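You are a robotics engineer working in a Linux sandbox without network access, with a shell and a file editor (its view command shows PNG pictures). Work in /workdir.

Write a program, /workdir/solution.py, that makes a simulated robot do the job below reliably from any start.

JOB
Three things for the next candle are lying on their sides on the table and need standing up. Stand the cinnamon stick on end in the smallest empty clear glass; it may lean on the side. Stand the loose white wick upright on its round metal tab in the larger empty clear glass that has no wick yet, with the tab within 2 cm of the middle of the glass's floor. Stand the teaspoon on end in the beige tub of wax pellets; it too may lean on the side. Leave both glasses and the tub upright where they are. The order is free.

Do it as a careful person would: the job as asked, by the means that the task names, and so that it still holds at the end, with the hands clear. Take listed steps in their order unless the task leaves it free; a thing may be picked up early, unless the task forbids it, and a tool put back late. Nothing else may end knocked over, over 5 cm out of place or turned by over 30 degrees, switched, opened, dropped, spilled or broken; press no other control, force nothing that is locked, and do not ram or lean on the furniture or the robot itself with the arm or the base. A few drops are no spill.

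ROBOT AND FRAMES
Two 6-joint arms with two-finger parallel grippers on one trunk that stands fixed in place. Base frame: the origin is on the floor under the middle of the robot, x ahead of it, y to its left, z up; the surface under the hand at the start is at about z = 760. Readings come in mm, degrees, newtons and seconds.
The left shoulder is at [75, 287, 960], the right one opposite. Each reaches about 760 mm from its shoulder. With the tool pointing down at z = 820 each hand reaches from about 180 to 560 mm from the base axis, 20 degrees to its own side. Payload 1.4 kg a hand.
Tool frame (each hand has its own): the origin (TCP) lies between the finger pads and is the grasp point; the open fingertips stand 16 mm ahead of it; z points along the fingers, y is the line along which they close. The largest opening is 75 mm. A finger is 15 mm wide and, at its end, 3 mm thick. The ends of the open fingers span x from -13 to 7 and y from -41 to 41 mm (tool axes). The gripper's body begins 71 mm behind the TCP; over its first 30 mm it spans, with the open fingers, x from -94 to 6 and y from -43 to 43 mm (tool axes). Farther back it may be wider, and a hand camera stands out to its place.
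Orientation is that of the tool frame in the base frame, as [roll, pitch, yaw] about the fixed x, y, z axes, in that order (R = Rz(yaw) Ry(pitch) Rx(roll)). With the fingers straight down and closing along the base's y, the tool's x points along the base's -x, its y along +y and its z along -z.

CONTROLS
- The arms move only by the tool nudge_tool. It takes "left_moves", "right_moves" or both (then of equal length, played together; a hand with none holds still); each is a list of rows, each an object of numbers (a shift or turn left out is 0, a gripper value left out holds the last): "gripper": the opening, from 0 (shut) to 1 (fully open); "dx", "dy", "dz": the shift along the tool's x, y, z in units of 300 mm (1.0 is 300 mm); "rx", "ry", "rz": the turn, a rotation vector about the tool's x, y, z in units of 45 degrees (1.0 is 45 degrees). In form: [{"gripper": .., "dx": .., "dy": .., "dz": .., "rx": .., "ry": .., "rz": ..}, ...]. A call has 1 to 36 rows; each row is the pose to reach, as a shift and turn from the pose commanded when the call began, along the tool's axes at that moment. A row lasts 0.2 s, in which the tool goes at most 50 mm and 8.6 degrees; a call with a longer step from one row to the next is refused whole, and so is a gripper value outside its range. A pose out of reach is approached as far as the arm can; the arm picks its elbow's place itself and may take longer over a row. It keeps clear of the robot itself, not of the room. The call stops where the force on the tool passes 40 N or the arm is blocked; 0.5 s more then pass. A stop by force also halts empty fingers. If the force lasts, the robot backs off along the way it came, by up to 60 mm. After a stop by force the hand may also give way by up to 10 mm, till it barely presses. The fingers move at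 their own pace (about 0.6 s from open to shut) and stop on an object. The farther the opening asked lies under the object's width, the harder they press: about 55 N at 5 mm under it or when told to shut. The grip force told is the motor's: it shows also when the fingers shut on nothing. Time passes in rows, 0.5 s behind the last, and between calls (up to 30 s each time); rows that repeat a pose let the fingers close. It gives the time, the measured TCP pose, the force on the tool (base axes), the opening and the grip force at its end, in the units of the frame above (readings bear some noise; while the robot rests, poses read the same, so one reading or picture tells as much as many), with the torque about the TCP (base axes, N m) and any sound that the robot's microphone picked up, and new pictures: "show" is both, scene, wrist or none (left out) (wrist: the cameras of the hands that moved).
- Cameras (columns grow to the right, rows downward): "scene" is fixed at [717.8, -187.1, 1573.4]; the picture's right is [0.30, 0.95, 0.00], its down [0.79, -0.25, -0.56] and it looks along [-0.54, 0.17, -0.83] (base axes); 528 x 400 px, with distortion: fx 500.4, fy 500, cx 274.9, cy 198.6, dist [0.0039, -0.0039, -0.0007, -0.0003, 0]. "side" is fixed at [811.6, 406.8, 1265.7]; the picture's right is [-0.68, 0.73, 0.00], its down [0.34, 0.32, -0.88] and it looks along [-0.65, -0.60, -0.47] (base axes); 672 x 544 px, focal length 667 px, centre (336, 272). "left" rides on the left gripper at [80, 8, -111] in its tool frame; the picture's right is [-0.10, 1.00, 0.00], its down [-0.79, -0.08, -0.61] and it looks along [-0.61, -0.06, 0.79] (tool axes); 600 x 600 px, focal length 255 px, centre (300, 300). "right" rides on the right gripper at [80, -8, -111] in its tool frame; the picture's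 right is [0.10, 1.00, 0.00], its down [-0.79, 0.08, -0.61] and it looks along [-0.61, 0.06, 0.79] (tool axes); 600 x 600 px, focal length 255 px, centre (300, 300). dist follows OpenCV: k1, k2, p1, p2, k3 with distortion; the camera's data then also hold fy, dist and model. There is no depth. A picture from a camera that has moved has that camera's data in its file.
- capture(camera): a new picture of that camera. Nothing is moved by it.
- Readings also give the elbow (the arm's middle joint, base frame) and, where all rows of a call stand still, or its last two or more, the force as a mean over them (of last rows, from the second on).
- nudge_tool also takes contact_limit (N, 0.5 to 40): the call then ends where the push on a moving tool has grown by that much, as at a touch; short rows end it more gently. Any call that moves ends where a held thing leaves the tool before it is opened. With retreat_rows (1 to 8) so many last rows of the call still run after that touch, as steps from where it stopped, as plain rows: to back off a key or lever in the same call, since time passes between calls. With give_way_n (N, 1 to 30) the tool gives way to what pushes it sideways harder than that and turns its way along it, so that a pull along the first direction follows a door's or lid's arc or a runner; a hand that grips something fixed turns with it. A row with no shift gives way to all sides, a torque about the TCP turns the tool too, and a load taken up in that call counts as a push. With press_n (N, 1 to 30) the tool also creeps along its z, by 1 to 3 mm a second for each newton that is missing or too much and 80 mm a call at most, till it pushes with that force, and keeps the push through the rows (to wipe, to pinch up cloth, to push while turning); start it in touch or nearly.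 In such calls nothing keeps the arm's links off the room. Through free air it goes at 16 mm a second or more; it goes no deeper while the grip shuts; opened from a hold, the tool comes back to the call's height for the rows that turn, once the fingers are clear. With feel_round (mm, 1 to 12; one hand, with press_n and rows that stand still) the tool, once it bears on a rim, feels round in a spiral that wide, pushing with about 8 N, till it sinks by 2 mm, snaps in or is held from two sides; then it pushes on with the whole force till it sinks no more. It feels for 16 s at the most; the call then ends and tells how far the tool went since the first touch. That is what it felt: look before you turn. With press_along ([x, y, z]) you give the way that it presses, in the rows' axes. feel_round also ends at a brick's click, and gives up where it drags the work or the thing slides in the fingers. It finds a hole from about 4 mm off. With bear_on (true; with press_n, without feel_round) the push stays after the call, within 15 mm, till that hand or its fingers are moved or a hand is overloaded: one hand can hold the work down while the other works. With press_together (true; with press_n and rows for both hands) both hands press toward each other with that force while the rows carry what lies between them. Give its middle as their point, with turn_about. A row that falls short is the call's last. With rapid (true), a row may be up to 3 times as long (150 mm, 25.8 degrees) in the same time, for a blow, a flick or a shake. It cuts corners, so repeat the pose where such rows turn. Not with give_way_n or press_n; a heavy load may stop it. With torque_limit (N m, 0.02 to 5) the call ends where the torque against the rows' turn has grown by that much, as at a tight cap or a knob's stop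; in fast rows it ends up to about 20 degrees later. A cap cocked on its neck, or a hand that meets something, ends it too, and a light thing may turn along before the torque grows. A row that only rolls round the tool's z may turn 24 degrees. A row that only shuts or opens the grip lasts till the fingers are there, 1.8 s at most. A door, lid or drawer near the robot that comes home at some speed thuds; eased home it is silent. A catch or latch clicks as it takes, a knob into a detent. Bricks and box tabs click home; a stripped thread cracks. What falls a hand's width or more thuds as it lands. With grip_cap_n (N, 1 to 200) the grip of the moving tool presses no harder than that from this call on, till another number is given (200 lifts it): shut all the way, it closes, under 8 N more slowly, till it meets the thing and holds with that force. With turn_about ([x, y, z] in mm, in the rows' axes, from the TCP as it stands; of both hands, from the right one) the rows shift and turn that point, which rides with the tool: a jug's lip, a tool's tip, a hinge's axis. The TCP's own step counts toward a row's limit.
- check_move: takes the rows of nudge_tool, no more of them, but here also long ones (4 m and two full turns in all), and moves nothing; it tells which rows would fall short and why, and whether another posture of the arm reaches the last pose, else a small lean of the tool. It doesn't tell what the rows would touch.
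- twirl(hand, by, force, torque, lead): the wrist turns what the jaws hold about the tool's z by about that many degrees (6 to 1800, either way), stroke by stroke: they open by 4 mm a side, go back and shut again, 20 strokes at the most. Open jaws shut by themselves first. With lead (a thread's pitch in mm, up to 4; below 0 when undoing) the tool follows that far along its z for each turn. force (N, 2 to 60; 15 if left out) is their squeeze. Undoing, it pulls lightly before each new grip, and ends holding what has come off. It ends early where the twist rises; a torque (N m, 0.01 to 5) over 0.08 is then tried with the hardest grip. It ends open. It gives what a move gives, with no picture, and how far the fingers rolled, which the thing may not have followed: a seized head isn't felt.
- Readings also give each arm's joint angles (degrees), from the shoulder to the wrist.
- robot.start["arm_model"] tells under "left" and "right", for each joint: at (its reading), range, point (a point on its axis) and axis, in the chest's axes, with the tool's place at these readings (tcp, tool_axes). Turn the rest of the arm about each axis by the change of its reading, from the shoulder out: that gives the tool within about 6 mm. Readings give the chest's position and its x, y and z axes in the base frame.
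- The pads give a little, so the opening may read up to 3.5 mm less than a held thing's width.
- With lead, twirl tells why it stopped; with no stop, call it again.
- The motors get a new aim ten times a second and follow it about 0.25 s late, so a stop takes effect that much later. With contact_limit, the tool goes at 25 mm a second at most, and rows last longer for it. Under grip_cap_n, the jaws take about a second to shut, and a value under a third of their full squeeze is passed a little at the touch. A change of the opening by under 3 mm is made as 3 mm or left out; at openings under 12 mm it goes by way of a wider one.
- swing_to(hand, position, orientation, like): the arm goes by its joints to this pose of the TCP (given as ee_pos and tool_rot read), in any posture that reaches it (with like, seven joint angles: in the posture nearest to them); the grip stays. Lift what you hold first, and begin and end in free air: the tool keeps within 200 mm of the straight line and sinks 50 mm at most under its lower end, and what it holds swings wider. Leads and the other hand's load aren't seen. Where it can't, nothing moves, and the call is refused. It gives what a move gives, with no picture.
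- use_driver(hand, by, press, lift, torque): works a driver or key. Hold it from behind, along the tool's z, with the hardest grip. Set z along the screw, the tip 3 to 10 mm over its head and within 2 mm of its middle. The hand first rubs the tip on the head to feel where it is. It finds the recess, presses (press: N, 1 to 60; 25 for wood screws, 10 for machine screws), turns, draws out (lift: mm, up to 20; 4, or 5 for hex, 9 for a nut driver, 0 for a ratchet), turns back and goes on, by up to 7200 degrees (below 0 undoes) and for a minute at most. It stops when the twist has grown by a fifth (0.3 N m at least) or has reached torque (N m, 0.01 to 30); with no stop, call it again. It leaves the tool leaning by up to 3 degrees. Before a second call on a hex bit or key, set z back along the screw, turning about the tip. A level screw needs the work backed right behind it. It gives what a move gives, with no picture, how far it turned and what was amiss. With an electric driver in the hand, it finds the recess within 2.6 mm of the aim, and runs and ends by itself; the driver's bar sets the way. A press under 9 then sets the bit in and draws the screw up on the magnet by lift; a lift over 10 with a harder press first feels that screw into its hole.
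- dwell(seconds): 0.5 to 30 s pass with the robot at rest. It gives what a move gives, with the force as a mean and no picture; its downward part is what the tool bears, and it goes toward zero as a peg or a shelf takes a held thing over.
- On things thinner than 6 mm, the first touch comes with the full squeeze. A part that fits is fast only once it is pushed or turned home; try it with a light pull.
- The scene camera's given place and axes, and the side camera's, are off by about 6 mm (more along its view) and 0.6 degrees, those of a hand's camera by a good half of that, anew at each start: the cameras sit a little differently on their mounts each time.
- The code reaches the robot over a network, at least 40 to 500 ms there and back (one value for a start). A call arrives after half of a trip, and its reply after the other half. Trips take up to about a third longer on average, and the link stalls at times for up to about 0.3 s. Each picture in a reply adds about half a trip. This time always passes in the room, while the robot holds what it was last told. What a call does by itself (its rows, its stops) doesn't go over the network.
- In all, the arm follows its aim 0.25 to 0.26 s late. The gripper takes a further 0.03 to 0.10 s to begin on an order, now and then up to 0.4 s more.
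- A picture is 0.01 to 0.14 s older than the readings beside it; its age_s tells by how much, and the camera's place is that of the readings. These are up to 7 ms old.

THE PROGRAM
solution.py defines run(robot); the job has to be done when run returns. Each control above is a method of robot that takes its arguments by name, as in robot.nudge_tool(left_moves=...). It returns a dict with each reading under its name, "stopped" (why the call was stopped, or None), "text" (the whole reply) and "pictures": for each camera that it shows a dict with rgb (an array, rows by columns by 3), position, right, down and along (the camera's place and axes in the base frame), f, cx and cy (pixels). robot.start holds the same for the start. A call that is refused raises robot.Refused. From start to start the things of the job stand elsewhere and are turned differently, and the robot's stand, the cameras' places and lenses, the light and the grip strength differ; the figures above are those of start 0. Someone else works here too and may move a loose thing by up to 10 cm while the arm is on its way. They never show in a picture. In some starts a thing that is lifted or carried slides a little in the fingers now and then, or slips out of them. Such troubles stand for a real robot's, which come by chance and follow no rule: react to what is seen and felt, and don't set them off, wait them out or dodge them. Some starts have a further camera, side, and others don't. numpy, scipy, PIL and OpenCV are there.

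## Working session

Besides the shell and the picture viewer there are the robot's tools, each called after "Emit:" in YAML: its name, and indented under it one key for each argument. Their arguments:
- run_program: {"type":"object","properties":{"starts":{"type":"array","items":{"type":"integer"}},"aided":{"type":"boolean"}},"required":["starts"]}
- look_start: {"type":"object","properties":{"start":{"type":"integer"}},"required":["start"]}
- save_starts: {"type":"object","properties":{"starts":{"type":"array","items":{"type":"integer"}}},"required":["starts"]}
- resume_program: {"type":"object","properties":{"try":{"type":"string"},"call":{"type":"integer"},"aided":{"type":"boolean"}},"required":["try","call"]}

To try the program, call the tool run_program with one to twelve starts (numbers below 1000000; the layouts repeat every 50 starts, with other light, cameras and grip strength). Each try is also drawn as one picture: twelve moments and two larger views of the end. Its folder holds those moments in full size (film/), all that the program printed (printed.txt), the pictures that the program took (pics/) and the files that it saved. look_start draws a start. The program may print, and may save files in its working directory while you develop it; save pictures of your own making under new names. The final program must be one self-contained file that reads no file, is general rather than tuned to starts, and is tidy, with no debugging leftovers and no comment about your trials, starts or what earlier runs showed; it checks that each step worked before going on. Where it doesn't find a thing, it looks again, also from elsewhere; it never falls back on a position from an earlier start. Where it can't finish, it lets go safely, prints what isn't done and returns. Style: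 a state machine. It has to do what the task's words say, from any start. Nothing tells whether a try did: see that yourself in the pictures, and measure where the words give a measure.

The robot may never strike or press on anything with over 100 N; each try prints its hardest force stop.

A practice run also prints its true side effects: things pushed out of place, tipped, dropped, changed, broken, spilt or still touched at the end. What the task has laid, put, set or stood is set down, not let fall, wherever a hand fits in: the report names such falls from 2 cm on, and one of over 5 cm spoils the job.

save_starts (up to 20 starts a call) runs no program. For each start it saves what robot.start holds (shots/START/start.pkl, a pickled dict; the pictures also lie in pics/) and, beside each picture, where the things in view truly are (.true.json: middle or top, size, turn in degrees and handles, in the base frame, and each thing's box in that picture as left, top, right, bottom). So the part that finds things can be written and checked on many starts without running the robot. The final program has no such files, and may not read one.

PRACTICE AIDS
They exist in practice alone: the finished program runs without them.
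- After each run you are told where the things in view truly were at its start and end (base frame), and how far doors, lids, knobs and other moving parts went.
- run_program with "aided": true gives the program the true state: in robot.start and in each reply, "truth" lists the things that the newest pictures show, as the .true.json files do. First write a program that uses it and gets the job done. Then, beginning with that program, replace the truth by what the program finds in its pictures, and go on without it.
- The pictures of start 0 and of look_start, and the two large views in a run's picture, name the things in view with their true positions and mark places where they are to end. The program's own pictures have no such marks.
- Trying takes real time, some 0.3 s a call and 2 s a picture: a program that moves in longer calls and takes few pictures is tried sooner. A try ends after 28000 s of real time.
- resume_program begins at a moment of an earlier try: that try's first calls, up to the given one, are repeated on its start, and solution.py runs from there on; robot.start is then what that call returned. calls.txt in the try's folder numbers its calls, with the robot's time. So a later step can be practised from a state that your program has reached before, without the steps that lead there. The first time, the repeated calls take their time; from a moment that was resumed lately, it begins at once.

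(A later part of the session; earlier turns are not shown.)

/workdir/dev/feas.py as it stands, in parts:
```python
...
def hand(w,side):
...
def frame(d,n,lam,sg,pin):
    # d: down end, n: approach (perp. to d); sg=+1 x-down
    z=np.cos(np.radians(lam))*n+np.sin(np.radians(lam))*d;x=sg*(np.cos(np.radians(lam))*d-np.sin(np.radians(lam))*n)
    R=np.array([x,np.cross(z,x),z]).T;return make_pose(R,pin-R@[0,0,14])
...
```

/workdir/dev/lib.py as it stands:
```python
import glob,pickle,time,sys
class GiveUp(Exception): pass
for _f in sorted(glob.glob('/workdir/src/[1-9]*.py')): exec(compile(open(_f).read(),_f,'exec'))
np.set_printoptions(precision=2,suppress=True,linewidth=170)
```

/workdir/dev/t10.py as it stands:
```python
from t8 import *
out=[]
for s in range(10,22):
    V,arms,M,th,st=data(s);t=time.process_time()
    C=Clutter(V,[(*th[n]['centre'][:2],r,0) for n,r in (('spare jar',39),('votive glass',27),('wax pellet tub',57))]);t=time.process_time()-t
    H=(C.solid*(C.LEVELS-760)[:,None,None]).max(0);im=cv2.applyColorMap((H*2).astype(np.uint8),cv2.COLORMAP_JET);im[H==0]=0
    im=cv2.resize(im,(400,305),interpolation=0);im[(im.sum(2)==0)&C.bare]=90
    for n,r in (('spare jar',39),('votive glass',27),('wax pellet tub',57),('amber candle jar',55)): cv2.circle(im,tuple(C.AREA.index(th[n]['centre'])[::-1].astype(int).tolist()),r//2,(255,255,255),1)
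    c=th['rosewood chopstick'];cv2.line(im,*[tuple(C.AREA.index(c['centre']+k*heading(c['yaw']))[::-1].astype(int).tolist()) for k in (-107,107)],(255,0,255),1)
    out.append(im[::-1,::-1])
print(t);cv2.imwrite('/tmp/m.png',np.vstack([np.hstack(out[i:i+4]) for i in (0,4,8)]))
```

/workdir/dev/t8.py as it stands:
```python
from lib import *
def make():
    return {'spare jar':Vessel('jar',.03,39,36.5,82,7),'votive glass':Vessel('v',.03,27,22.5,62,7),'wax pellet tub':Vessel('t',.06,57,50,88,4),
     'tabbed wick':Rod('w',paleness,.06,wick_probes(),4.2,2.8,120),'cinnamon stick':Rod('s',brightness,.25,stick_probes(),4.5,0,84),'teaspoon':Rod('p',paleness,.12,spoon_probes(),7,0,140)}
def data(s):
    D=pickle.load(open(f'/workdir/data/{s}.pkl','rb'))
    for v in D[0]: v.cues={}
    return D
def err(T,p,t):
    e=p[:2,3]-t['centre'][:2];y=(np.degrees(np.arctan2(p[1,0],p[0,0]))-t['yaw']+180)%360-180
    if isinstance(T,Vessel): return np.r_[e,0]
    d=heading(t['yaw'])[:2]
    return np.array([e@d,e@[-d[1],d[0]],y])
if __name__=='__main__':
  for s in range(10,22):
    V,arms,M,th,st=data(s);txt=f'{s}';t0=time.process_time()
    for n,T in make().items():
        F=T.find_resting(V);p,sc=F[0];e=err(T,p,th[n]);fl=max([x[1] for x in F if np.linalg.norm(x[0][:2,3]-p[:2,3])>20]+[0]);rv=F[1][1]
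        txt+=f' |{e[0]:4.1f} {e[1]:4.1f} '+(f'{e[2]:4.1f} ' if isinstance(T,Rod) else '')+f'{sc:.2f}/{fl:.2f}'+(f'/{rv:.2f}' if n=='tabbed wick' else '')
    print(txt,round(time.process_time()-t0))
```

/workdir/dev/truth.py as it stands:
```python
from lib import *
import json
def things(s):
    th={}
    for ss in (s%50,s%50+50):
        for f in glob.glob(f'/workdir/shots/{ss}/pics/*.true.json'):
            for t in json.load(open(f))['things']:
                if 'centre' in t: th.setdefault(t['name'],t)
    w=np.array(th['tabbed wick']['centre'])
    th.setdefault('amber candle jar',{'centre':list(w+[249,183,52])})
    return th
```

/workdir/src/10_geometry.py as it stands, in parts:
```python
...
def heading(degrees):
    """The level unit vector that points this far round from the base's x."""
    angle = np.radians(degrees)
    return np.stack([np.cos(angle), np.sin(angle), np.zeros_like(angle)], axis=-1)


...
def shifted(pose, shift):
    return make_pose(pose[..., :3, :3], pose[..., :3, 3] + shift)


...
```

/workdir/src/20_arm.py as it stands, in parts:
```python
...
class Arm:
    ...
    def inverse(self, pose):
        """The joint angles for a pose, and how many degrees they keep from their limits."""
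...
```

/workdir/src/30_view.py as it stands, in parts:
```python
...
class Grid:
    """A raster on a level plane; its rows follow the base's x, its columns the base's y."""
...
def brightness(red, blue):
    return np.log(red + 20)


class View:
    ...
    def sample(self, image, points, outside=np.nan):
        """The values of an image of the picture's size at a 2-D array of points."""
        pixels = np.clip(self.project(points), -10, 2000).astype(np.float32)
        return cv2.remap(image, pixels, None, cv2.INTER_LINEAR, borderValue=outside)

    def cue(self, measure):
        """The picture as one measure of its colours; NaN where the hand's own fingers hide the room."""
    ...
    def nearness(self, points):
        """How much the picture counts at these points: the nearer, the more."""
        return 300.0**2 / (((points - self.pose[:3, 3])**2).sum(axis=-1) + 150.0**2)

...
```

View /tmp/m.png

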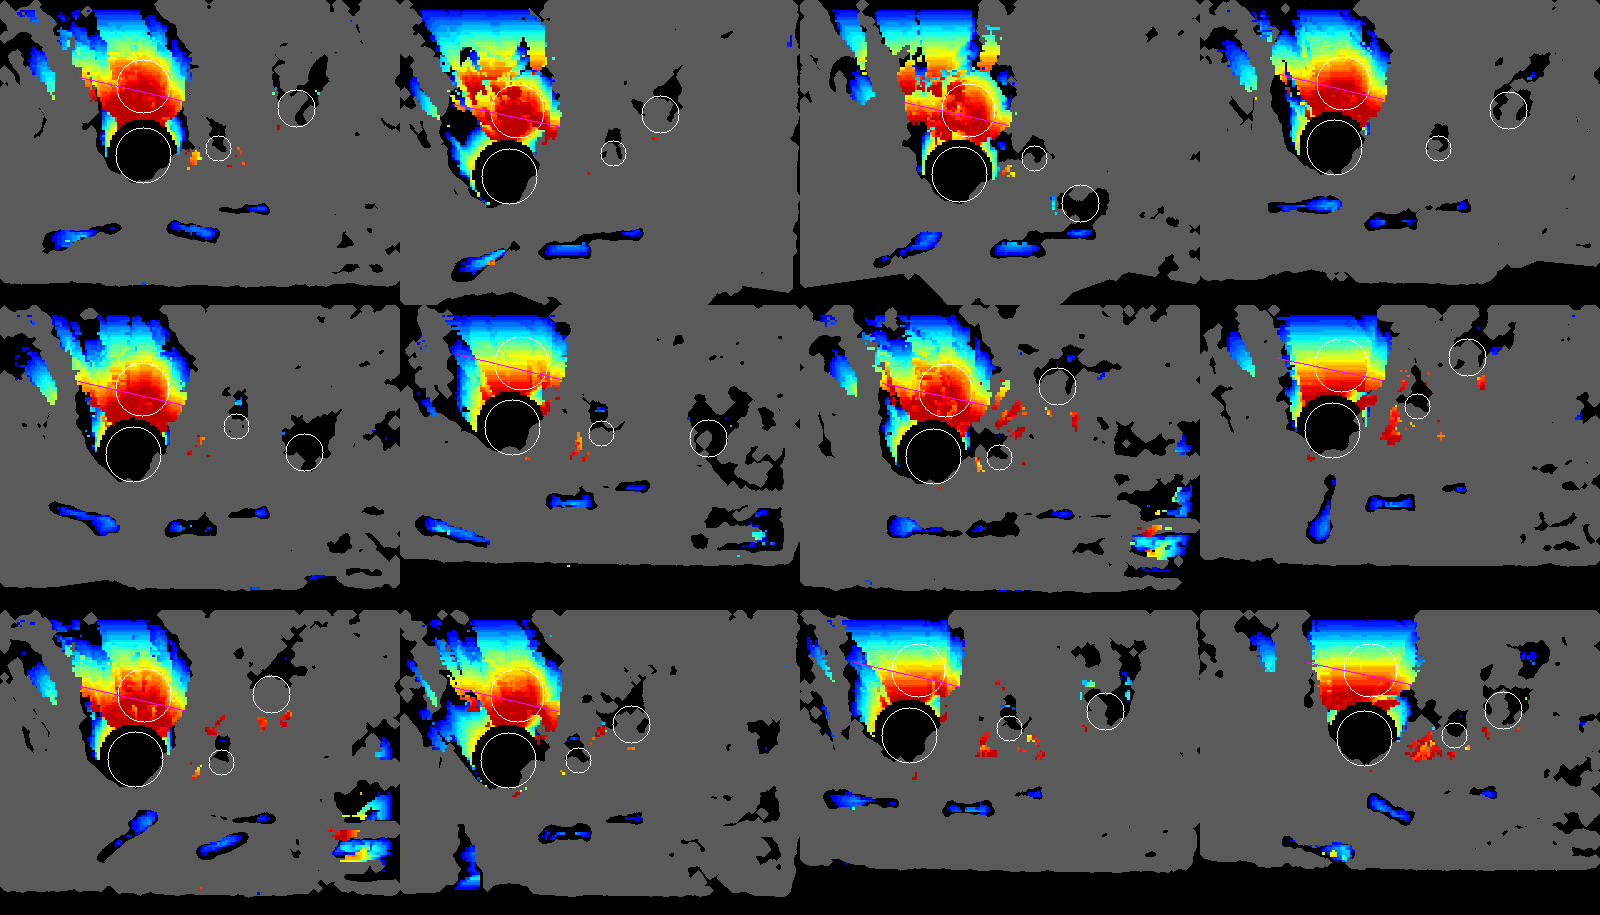

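```bash
cd /workdir; cat > src/55_clutter.py <<'E'

# ---------------------------------------------------------------- what else stands on the table

def blurred(image, sigma):
    return cv2.GaussianBlur(image, (0, 0), sigma)


def cast_on_table(eye, points):
    return eye + (points - eye) * (eye[2] - TABLE_Z) / (eye[2] - points[..., 2:])


class Clutter:
    """Whatever hides the table's grain from the cameras, other than the known things."""

    AREA = Grid((170.0, 950.0), (-400.0, 480.0), 2.0)
    SPACE = Grid((170.0, 780.0), (-370.0, 430.0), 5.0)
    LEVELS = np.arange(TABLE_Z, TABLE_Z + 220, 5.0)

    def __init__(self, views, cylinders):
        sights = self.table_in_sight(views)
        shown, clear = np.isfinite(sights).sum(axis=0), (sights > 0.75).sum(axis=0)
        bare = ndimage.binary_opening(clear > 0.3 * shown, iterations=4)
        table = cv2.fillConvexPoly(np.zeros(bare.shape, np.uint8), cv2.convexHull(cv2.findNonZero(bare.astype(np.uint8))), 1)
        ring = heading(np.arange(0, 360, 20.0))
        for view, sight in zip(views, sights):
            sight[table == 0] = np.nan
            for x, y, radius, top in cylinders:
                corners = np.vstack([[x, y, z] + (radius + 8) * ring for z in (TABLE_Z, top)])
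                cells = self.AREA.index(cast_on_table(view.pose[:3, 3], corners))[:, ::-1]
                cv2.fillConvexPoly(sight, cv2.convexHull(cells.astype(np.int32)), np.nan)
        solid = np.zeros((len(self.LEVELS),) + self.SPACE.x.shape, bool)
        for level in range(3, 25):
            votes = []
            for view, sight in zip(views, sights):
                cells = self.AREA.index(cast_on_table(view.pose[:3, 3], self.SPACE.points(self.LEVELS[level])))
                votes.append(cv2.remap(sight, cells[..., ::-1].astype(np.float32), None, cv2.INTER_NEAREST, borderValue=np.nan))
            solid[level] = (np.array(votes) < 0.6).sum(axis=0) > 1 + 6 * (np.array(votes) > 0.8).sum(axis=0)
        parts = ndimage.label(solid)[0]
        standing = [part for part, count in enumerate(np.bincount(parts[3].ravel())) if part and count > 25]
        self.solid = solid = np.isin(parts, standing)
        self.field = ndimage.distance_transform_edt(~solid, sampling=5.0) - 2.5 if standing else np.full(solid.shape, 200.0)
        self.bare = ndimage.binary_closing(bare, iterations=12) & (table > 0)

    def table_in_sight(self, views):
        """For each view and spot on the table, how well the view's detail agrees there with the other views'."""
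        points, details, shown = self.AREA.points(TABLE_Z), [], []
        for view in views:
            flat = view.sample(view.cue(brightness), points)
            mask, flat = np.isfinite(flat).astype(np.float32), np.nan_to_num(flat)
            fine, coarse = (blurred(flat, sigma) / (blurred(mask, sigma) + 1e-4) for sigma in (0.6, 2.5))
            detail = mask * (fine - coarse)
            details.append(detail / (np.sqrt(blurred(detail**2, 2.5)) + 0.004) * view.nearness(points).astype(np.float32))
            shown.append((mask > 0) & (coarse < GLARE))
        agreement = [blurred(own * rest, 3) / np.sqrt(blurred(own**2, 3) * blurred(rest**2, 3) + 1e-6)
                     for own, rest in zip(details, sum(details) - np.array(details))]
        return np.where(np.array(shown) & (np.sum(shown, axis=0) > 1), agreement, np.nan).astype(np.float32)

    def gaps(self, points):
        index = np.concatenate([(points[..., 2:] - TABLE_Z) / 5.0, self.SPACE.index(points)], axis=-1)
        return ndimage.map_coordinates(self.field, np.moveaxis(index, -1, 0), order=1, mode="nearest")

    def is_bare(self, points):
        return ndimage.map_coordinates(self.bare, np.moveaxis(self.AREA.index(points), -1, 0), order=0)
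E
python3 - <<'E'
s=open('/workdir/src/30_view.py').read()
s=s.replace("    return np.log(red + 20)\n","    return np.log(red + blue / 2 + 30)\n\n\nGLARE = brightness(250, 215)\n")
open('/workdir/src/30_view.py','w').write(s)
s=open('/workdir/dev/t10.py').read()
s=s.replace("[(*th[n]['centre'][:2],r,0) for n,r in (('spare jar',39),('votive glass',27),('wax pellet tub',57))]","[(*th[n]['centre'][:2],r,z) for n,r,z in (('spare jar',39,842),('votive glass',27,822),('wax pellet tub',57,848))]+[(*(th[n]['centre']+k*L*heading(th[n]['yaw']))[:2],r,774) for n,L,r in (('teaspoon',70,14),('tabbed wick',60,7),('cinnamon stick',42,10)) for k in np.linspace(-1,1,9)]")
s=s.replace("&C.bare]","&C.bare[:305,15:415]]").replace("C.AREA.index(","Grid((170,171),(-370,-369),2).index(")
open('/workdir/dev/t10.py','w').write(s)
E
rm /tmp/m.png; python3 dev/t10.py
```

```text
0.7837863830000007
```

View /tmp/m.png

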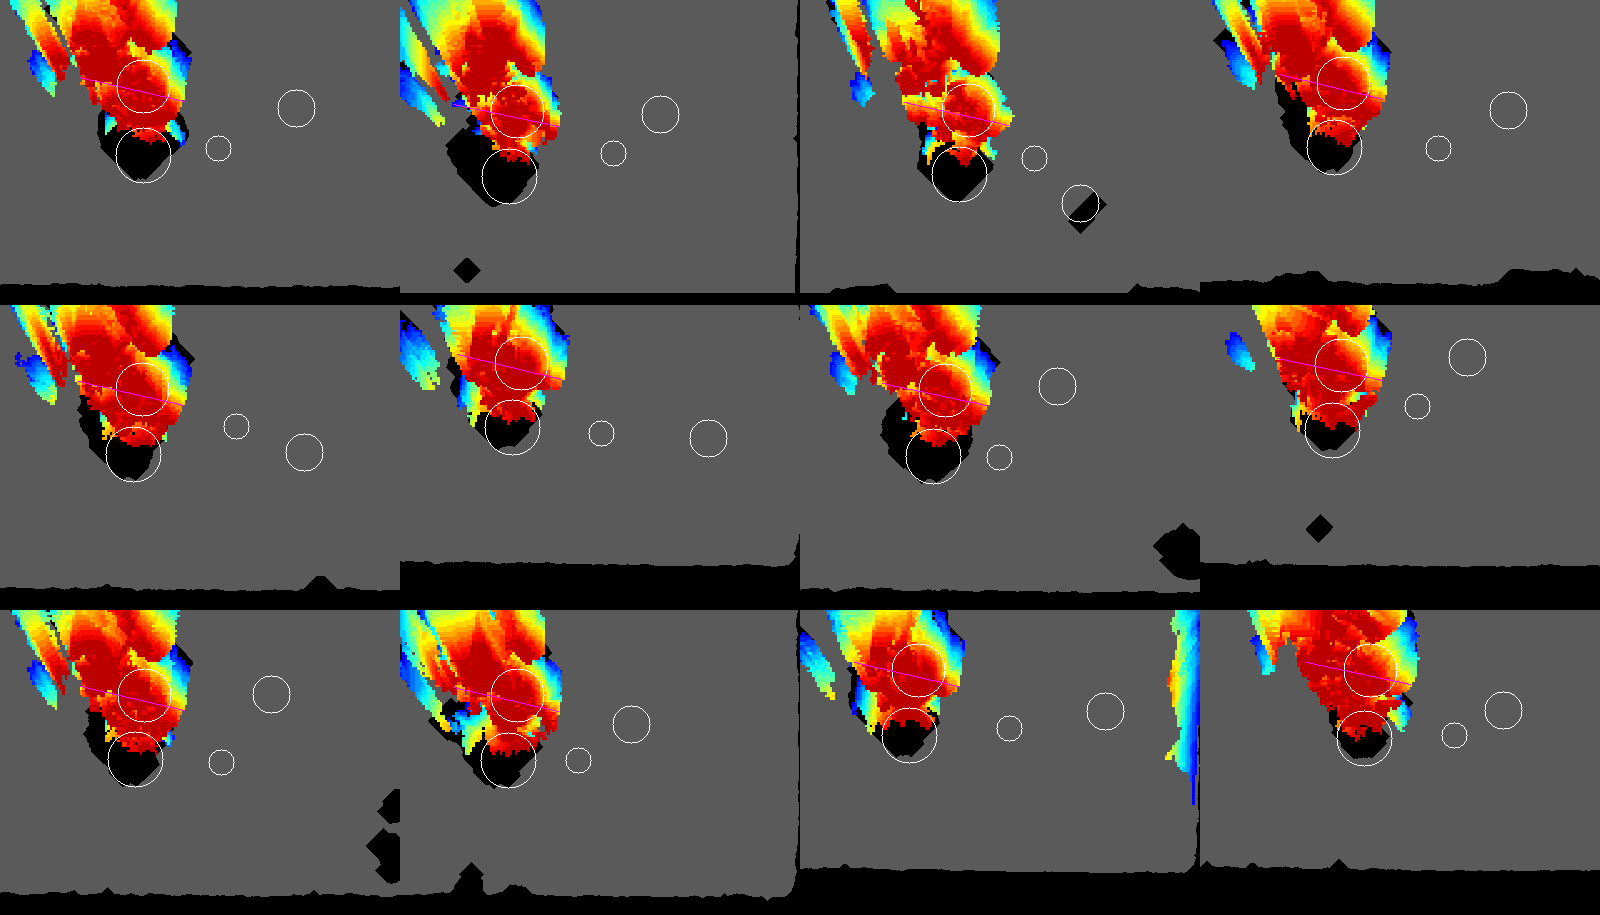

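```bash
cd /workdir
grep -v "^\[.*e-\|^ " runs/008_start0/printed.txt | cut -c1-150 | head -32; cat > dev/t11.py <<'E'
from feas import *
st=pickle.load(open('/workdir/shots/0/start.pkl','rb'));arms=[Arm(h,st) for h in ('left','right')]
for s in range(50):
    th=things(s)
    if 'spare jar' not in th: continue
    cyl=np.array([[*th[n]['centre'][:2],r,z] for n,r,z in (('spare jar',39,842),('votive glass',27,822),('wax pellet tub',57,848),('amber candle jar',70,873))])
    txt=f'{s:2d}'
    for n,tg,L,e,fl in (('tabbed wick','spare jar',120,12,767),('cinnamon stick','votive glass',84,10,767),('teaspoon','wax pellet tub',140,20,764)):
        txt+=' | '
        for arm in arms:
            H=hand(30,arm.side);txt+=' '+arm.name[0]
            for lam in (5,10,15,20,25,30):
                k=0
                for az in range(-180,180,10):
                    T=frame(-UP,heading(az),lam,1,np.r_[th[tg]['centre'][:2],fl+L-e])
                    k+=clear(arm,T,H,cyl)[1]>9 and arm.inverse(shifted(T,[0,0,100]))[1]>3
                txt+=str(min(k,9))
    print(txt,end='\n' if s%2 else '     ')
E
python3 dev/t11.py
```

```text
[ 0.09  0.79  0.1  -0.83 -1.76 -2.27 -0.01 -0.   -0.01  0.24  1.27  4.39  1.86  0.18 -1.49  0.    2.21 -0.02  0.89 -0.31  0.11 -0.04]
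[ 0.16  0.35  0.02 -1.4  -1.01 -0.36  0.   -0.01  0.01  0.36 -3.89  0.98  2.67 -0.04 -1.06  0.   -2.31  2.98  2.95 -0.12  0.14 -0.07]
gauge [-1.35 -1.21  0.    0.    0.    0.34] (1658, np.float64(-0.17))
== tabbed wick right 20 -60 [310.8 -90.6 765. ] -90.3 93 [755.0, 774.0]
route 1
corr [ 0.36  1.17 -1.22  0.21 -0.02 -0.18]
above [-0.76 -0.71  8.32 -0.31  0.17  0.22] [3.1, 2.9, -0.4] 23.0 None []
[7.52 6.73 6.34 5.38 4.79 3.61 2.12 2.02]
seen [ 0.6   1.33  1.88  0.43 -0.34  0.2 ] [-0.5, -0.9, 3.1] 23.0 None []
shut [-0.29  1.43  1.85  0.43 -0.16  0.04] [-1.2, -1.0, 1.1] 1.2 None []
[310.8 -90.6 765. ] -75.3 93 [755.0, 775.0]
lifted [-1.39 -0.55 47.16 -0.57  0.6   0.04] [-1.5, -4.3, -0.8] 1.2 None []
[308.8 -92.6 811. ] -91.3 94 [800.0, 822.0] pred [309.32 -91.21 812.08] tilt 93.43429480744831
route 2
corr [-0.  0.  0. -0. -0.  0.]
hover [ -1.21  -1.05 110.01  -0.36   0.38   0.16] [-0.4, -0.7, -1.9] 1.2 None []
[ 434.7 -271.4  934. ] -60.3 1 [874.0, 995.0] pred [ 435.29 -270.75  937.04] tilt 0.5232504106257785
lower [ 2.3  -0.05 66.83  0.48 -1.19  0.09] [-0.8, 0.0, 1.7] 1.2 None []
lower [-1.22 -0.19 33.99 -0.32  0.15 -0.25] [-2.7, -5.9, 0.9] 1.2 None []
lower [ 0.62 -0.5   8.76  0.06 -0.27 -0.23] [1.7, 3.1, -0.4] 1.2 None []
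corr [-1.37  0.9   0.08 -0.12  0.1   0.02]
low [ 0.42  0.78  8.46 -0.12  0.11  0.02] [-0.5, 1.5, 0.6] 1.2 None []
[ 437.8 -269.4  833. ] -60.3 0 [773.0, 893.0] pred [ 437.13 -268.73  835.47] tilt 0.16068861188449707
[7.68 7.29 5.71 3.7  2.71 2.61]
down [ 0.65  1.03  2.61 -0.02 -0.24  0.06] [-0.9, -0.7, 3.9] 1.2 None []
[ 438.8 -269.4  827. ] -60.3 0 [767.0, 887.0] pred [ 437.68 -268.38  829.64] tilt 0.2371027294374392
released [ 438.8 -269.4  827. ] -60.3 0 [767.0, 887.0]
0 4 held [ 436.8 -269.4  832. ] -61.3 1 [771.0, 892.0] -> [ 436.8 -268.4  827. ] -62.3 0 [767.0, 887.0]
3 1 held [ 437.7 -271.4  828. ] -62.3 3 [768.0, 888.0] -> [ 437.8 -268.4  827. ] -63.3 2 [767.0, 887.0]
-3 1 held [ 438.8 -266.4  830. ] -65.3 2 [769.0, 890.0] -> [ 435.8 -267.4  827. ] -65.3 1 [767.0, 887.0]
5 1 held [ 435.7 -272.4  828. ] -65.3 5 [768.0, 888.0] -> [ 433.8 -267.4  827. ] -66.3 0 [767.0, 887.0]
5 1 held [ 428.8 -268.3  827. ] -65.3 6 [767.0, 888.0] -> [ 421.7 -273.3  827. ] -65.3 13 [767.0, 887.0]
 0 |  l887764 r389999 |  l008777 r009999 |  l999999 r999999      1 |  l200000 r999999 |  l008887 r009999 |  l999999 r999986
 2 |  l999999 r999999 |  l008988 r007999 |  l999999 r999987      3 |  l766400 r999999 |  l007766 r009999 |  l999999 r999998
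 4 |  l755375 r999999 |  l008886 r009999 |  l899999 r999999      5 |  l977677 r999999 |  l009999 r009999 |  l999999 r888787
 6 |  l999799 r999999 |  l008999 r009999 |  l799999 r988798      7 |  l478889 r024356 |  l008888 r009999 |  l999999 r999999
 8 |  l898899 r279999 |  l007899 r009999 |  l999999 r999999      9 |  l541000 r999999 |  l009999 r009999 |  l999999 r998799
10 |  l776554 r999999 |  l008889 r009999 |  l999999 r989999     11 |  l897899 r999999 |  l009999 r009999 |  l799999 r999998
12 |  l699999 r499999 |  l007777 r009999 |  l999999 r999999     13 |  l654230 r999999 |  l009999 r009999 |  l999999 r999999
14 |  l999998 r799999 |  l009887 r009999 |  l999999 r999999     15 |  l999987 r999999 |  l009999 r009999 |  l999999 r766650
16 |  l754455 r999999 |  l008999 r009999 |  l999999 r998999     18 |  l665444 r999999 |  l009999 r009999 |  l999999 r998999     19 |  l787799 r999999 |  l009999 r009999 |  l999999 r777787
20 |  l766530 r999999 |  l009999 r009999 |  l999999 r988750     21 |  l464540 r999999 |  l008887 r009999 |  l999999 r999999
22 |  l999999 r899999 |  l006666 r008888 |  l999999 r999999     23 |  l998862 r499999 |  l007776 r009999 |  l999999 r999999
24 |  l886520 r999999 |  l008887 r009999 |  l999999 r998750     25 |  l888899 r999999 |  l009999 r009999 |  l999999 r867650
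27 |  l888798 r999999 |  l009999 r009999 |  l999999 r877750
28 |  l766475 r899999 |  l008888 r009999 |  l899999 r999999     29 |  l555444 r999999 |  l009999 r009999 |  l999999 r998899
30 |  l999999 r699999 |  l009999 r009999 |  l899999 r989999     31 |  l999999 r999999 |  l009999 r009998 |  l999999 r766650
32 |  l977510 r999999 |  l007665 r009986 |  l999999 r988640     33 |  l999999 r999999 |  l009999 r009999 |  l999999 r999874
34 |  l999763 r699999 |  l007777 r009999 |  l999999 r999999     35 |  l999975 r699999 |  l008899 r009999 |  l999999 r787886
36 |  l999999 r299999 |  l008889 r009999 |  l899999 r999999     37 |  l999999 r999999 |  l008999 r009999 |  l999999 r777787
38 |  l553220 r999999 |  l009988 r009999 |  l999999 r999999     39 |  l988889 r999999 |  l009999 r009999 |  l999999 r988887
40 |  l866566 r999999 |  l009999 r009999 |  l999999 r999899     42 |  l999999 r899999 |  l008877 r009999 |  l999999 r999999     43 |  l555554 r999999 |  l009998 r009999 |  l999999 r999999
44 |  l999986 r499999 |  l009998 r009999 |  l999999 r998886     45 |  l999874 r499999 |  l009999 r009999 |  l999999 r998999
46 |  l976563 r499999 |  l009999 r009999 |  l899999 r999999     47 |  l999987 r999999 |  l008888 r009999 |  l999999 r999999
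48 |  l222343 r999999 |  l008887 r009999 |  l999999 r999999     49 |  l977576 r999999 |  l009999 r009999 |  l999999 r777787
```

```bash
cd /workdir; python3 - <<'E'
import json,glob,collections,numpy as np
D=collections.defaultdict(list)
for s in range(50):
    th={}
    for f in glob.glob(f'shots/{s}/pics/*.true.json'):
        for t in json.load(open(f))['things']:
            if 'centre' in t: th.setdefault((t['name'],tuple(t['centre'])),t)
    w=[np.array(k[1]) for k in th if k[0]=='tabbed wick'][0]
    for (n,c),t in th.items():
        if 'petal' not in n and 'bud' not in n: D[n].append(np.r_[np.array(c)-w*[1,1,0],t['size']])
for n,v in D.items(): print(n,len(v),np.median(v,0).round(),np.ptp(v,axis=0)[:2].round())
E
grep -h -o "stopped[^,]*" -r runs/*/printed.txt | sort | uniq -c | head
```

```text
      1 stopped'Traceback (most recent call last):
  File "<stdin>", line 10, in <module>
KeyError: 'size'
```

```bash
cd /workdir; python3 - <<'E'
import json,glob,collections,numpy as np
D=collections.defaultdict(list)
for s in range(50):
    th={}
    for f in glob.glob(f'shots/{s}/pics/*.true.json'):
        for t in json.load(open(f))['things']:
            if 'centre' in t and 'size' in t: th.setdefault((t['name'],tuple(t['centre'])),t)
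    w=[np.array(k[1]) for k in th if k[0]=='tabbed wick'][0]
    for (n,c),t in th.items():
        if 'petal' not in n and 'bud' not in n: D[n].append(np.r_[np.array(c)-w*[1,1,0],t['size']])
for n,v in D.items(): print(n,len(v),np.median(v,0).round(),np.ptp(v,axis=0)[:2].round())
E
```

```text
cinnamon stick 50 [-30.  80. 765.  84.  19.   9.] [ 54. 179.]
tabbed wick 50 [  0.   0. 765.  14.  14. 120.] [0. 0.]
teaspoon 50 [-43. 264. 767. 140.  29.  14.] [146. 258.]
wax pellet tub 50 [120. 200. 804. 114. 114.  88.] [10. 52.]
spare jar 45 [ 158. -135.  801.   78.   78.   82.] [264. 223.]
votive glass 50 [135.  21. 791.  54.  54.  62.] [102.  89.]
rosewood chopstick 47 [242. 206. 843. 215.   8.   8.] [0. 0.]
amber candle jar 44 [249. 183. 817. 124. 123. 113.] [0. 0.]
```

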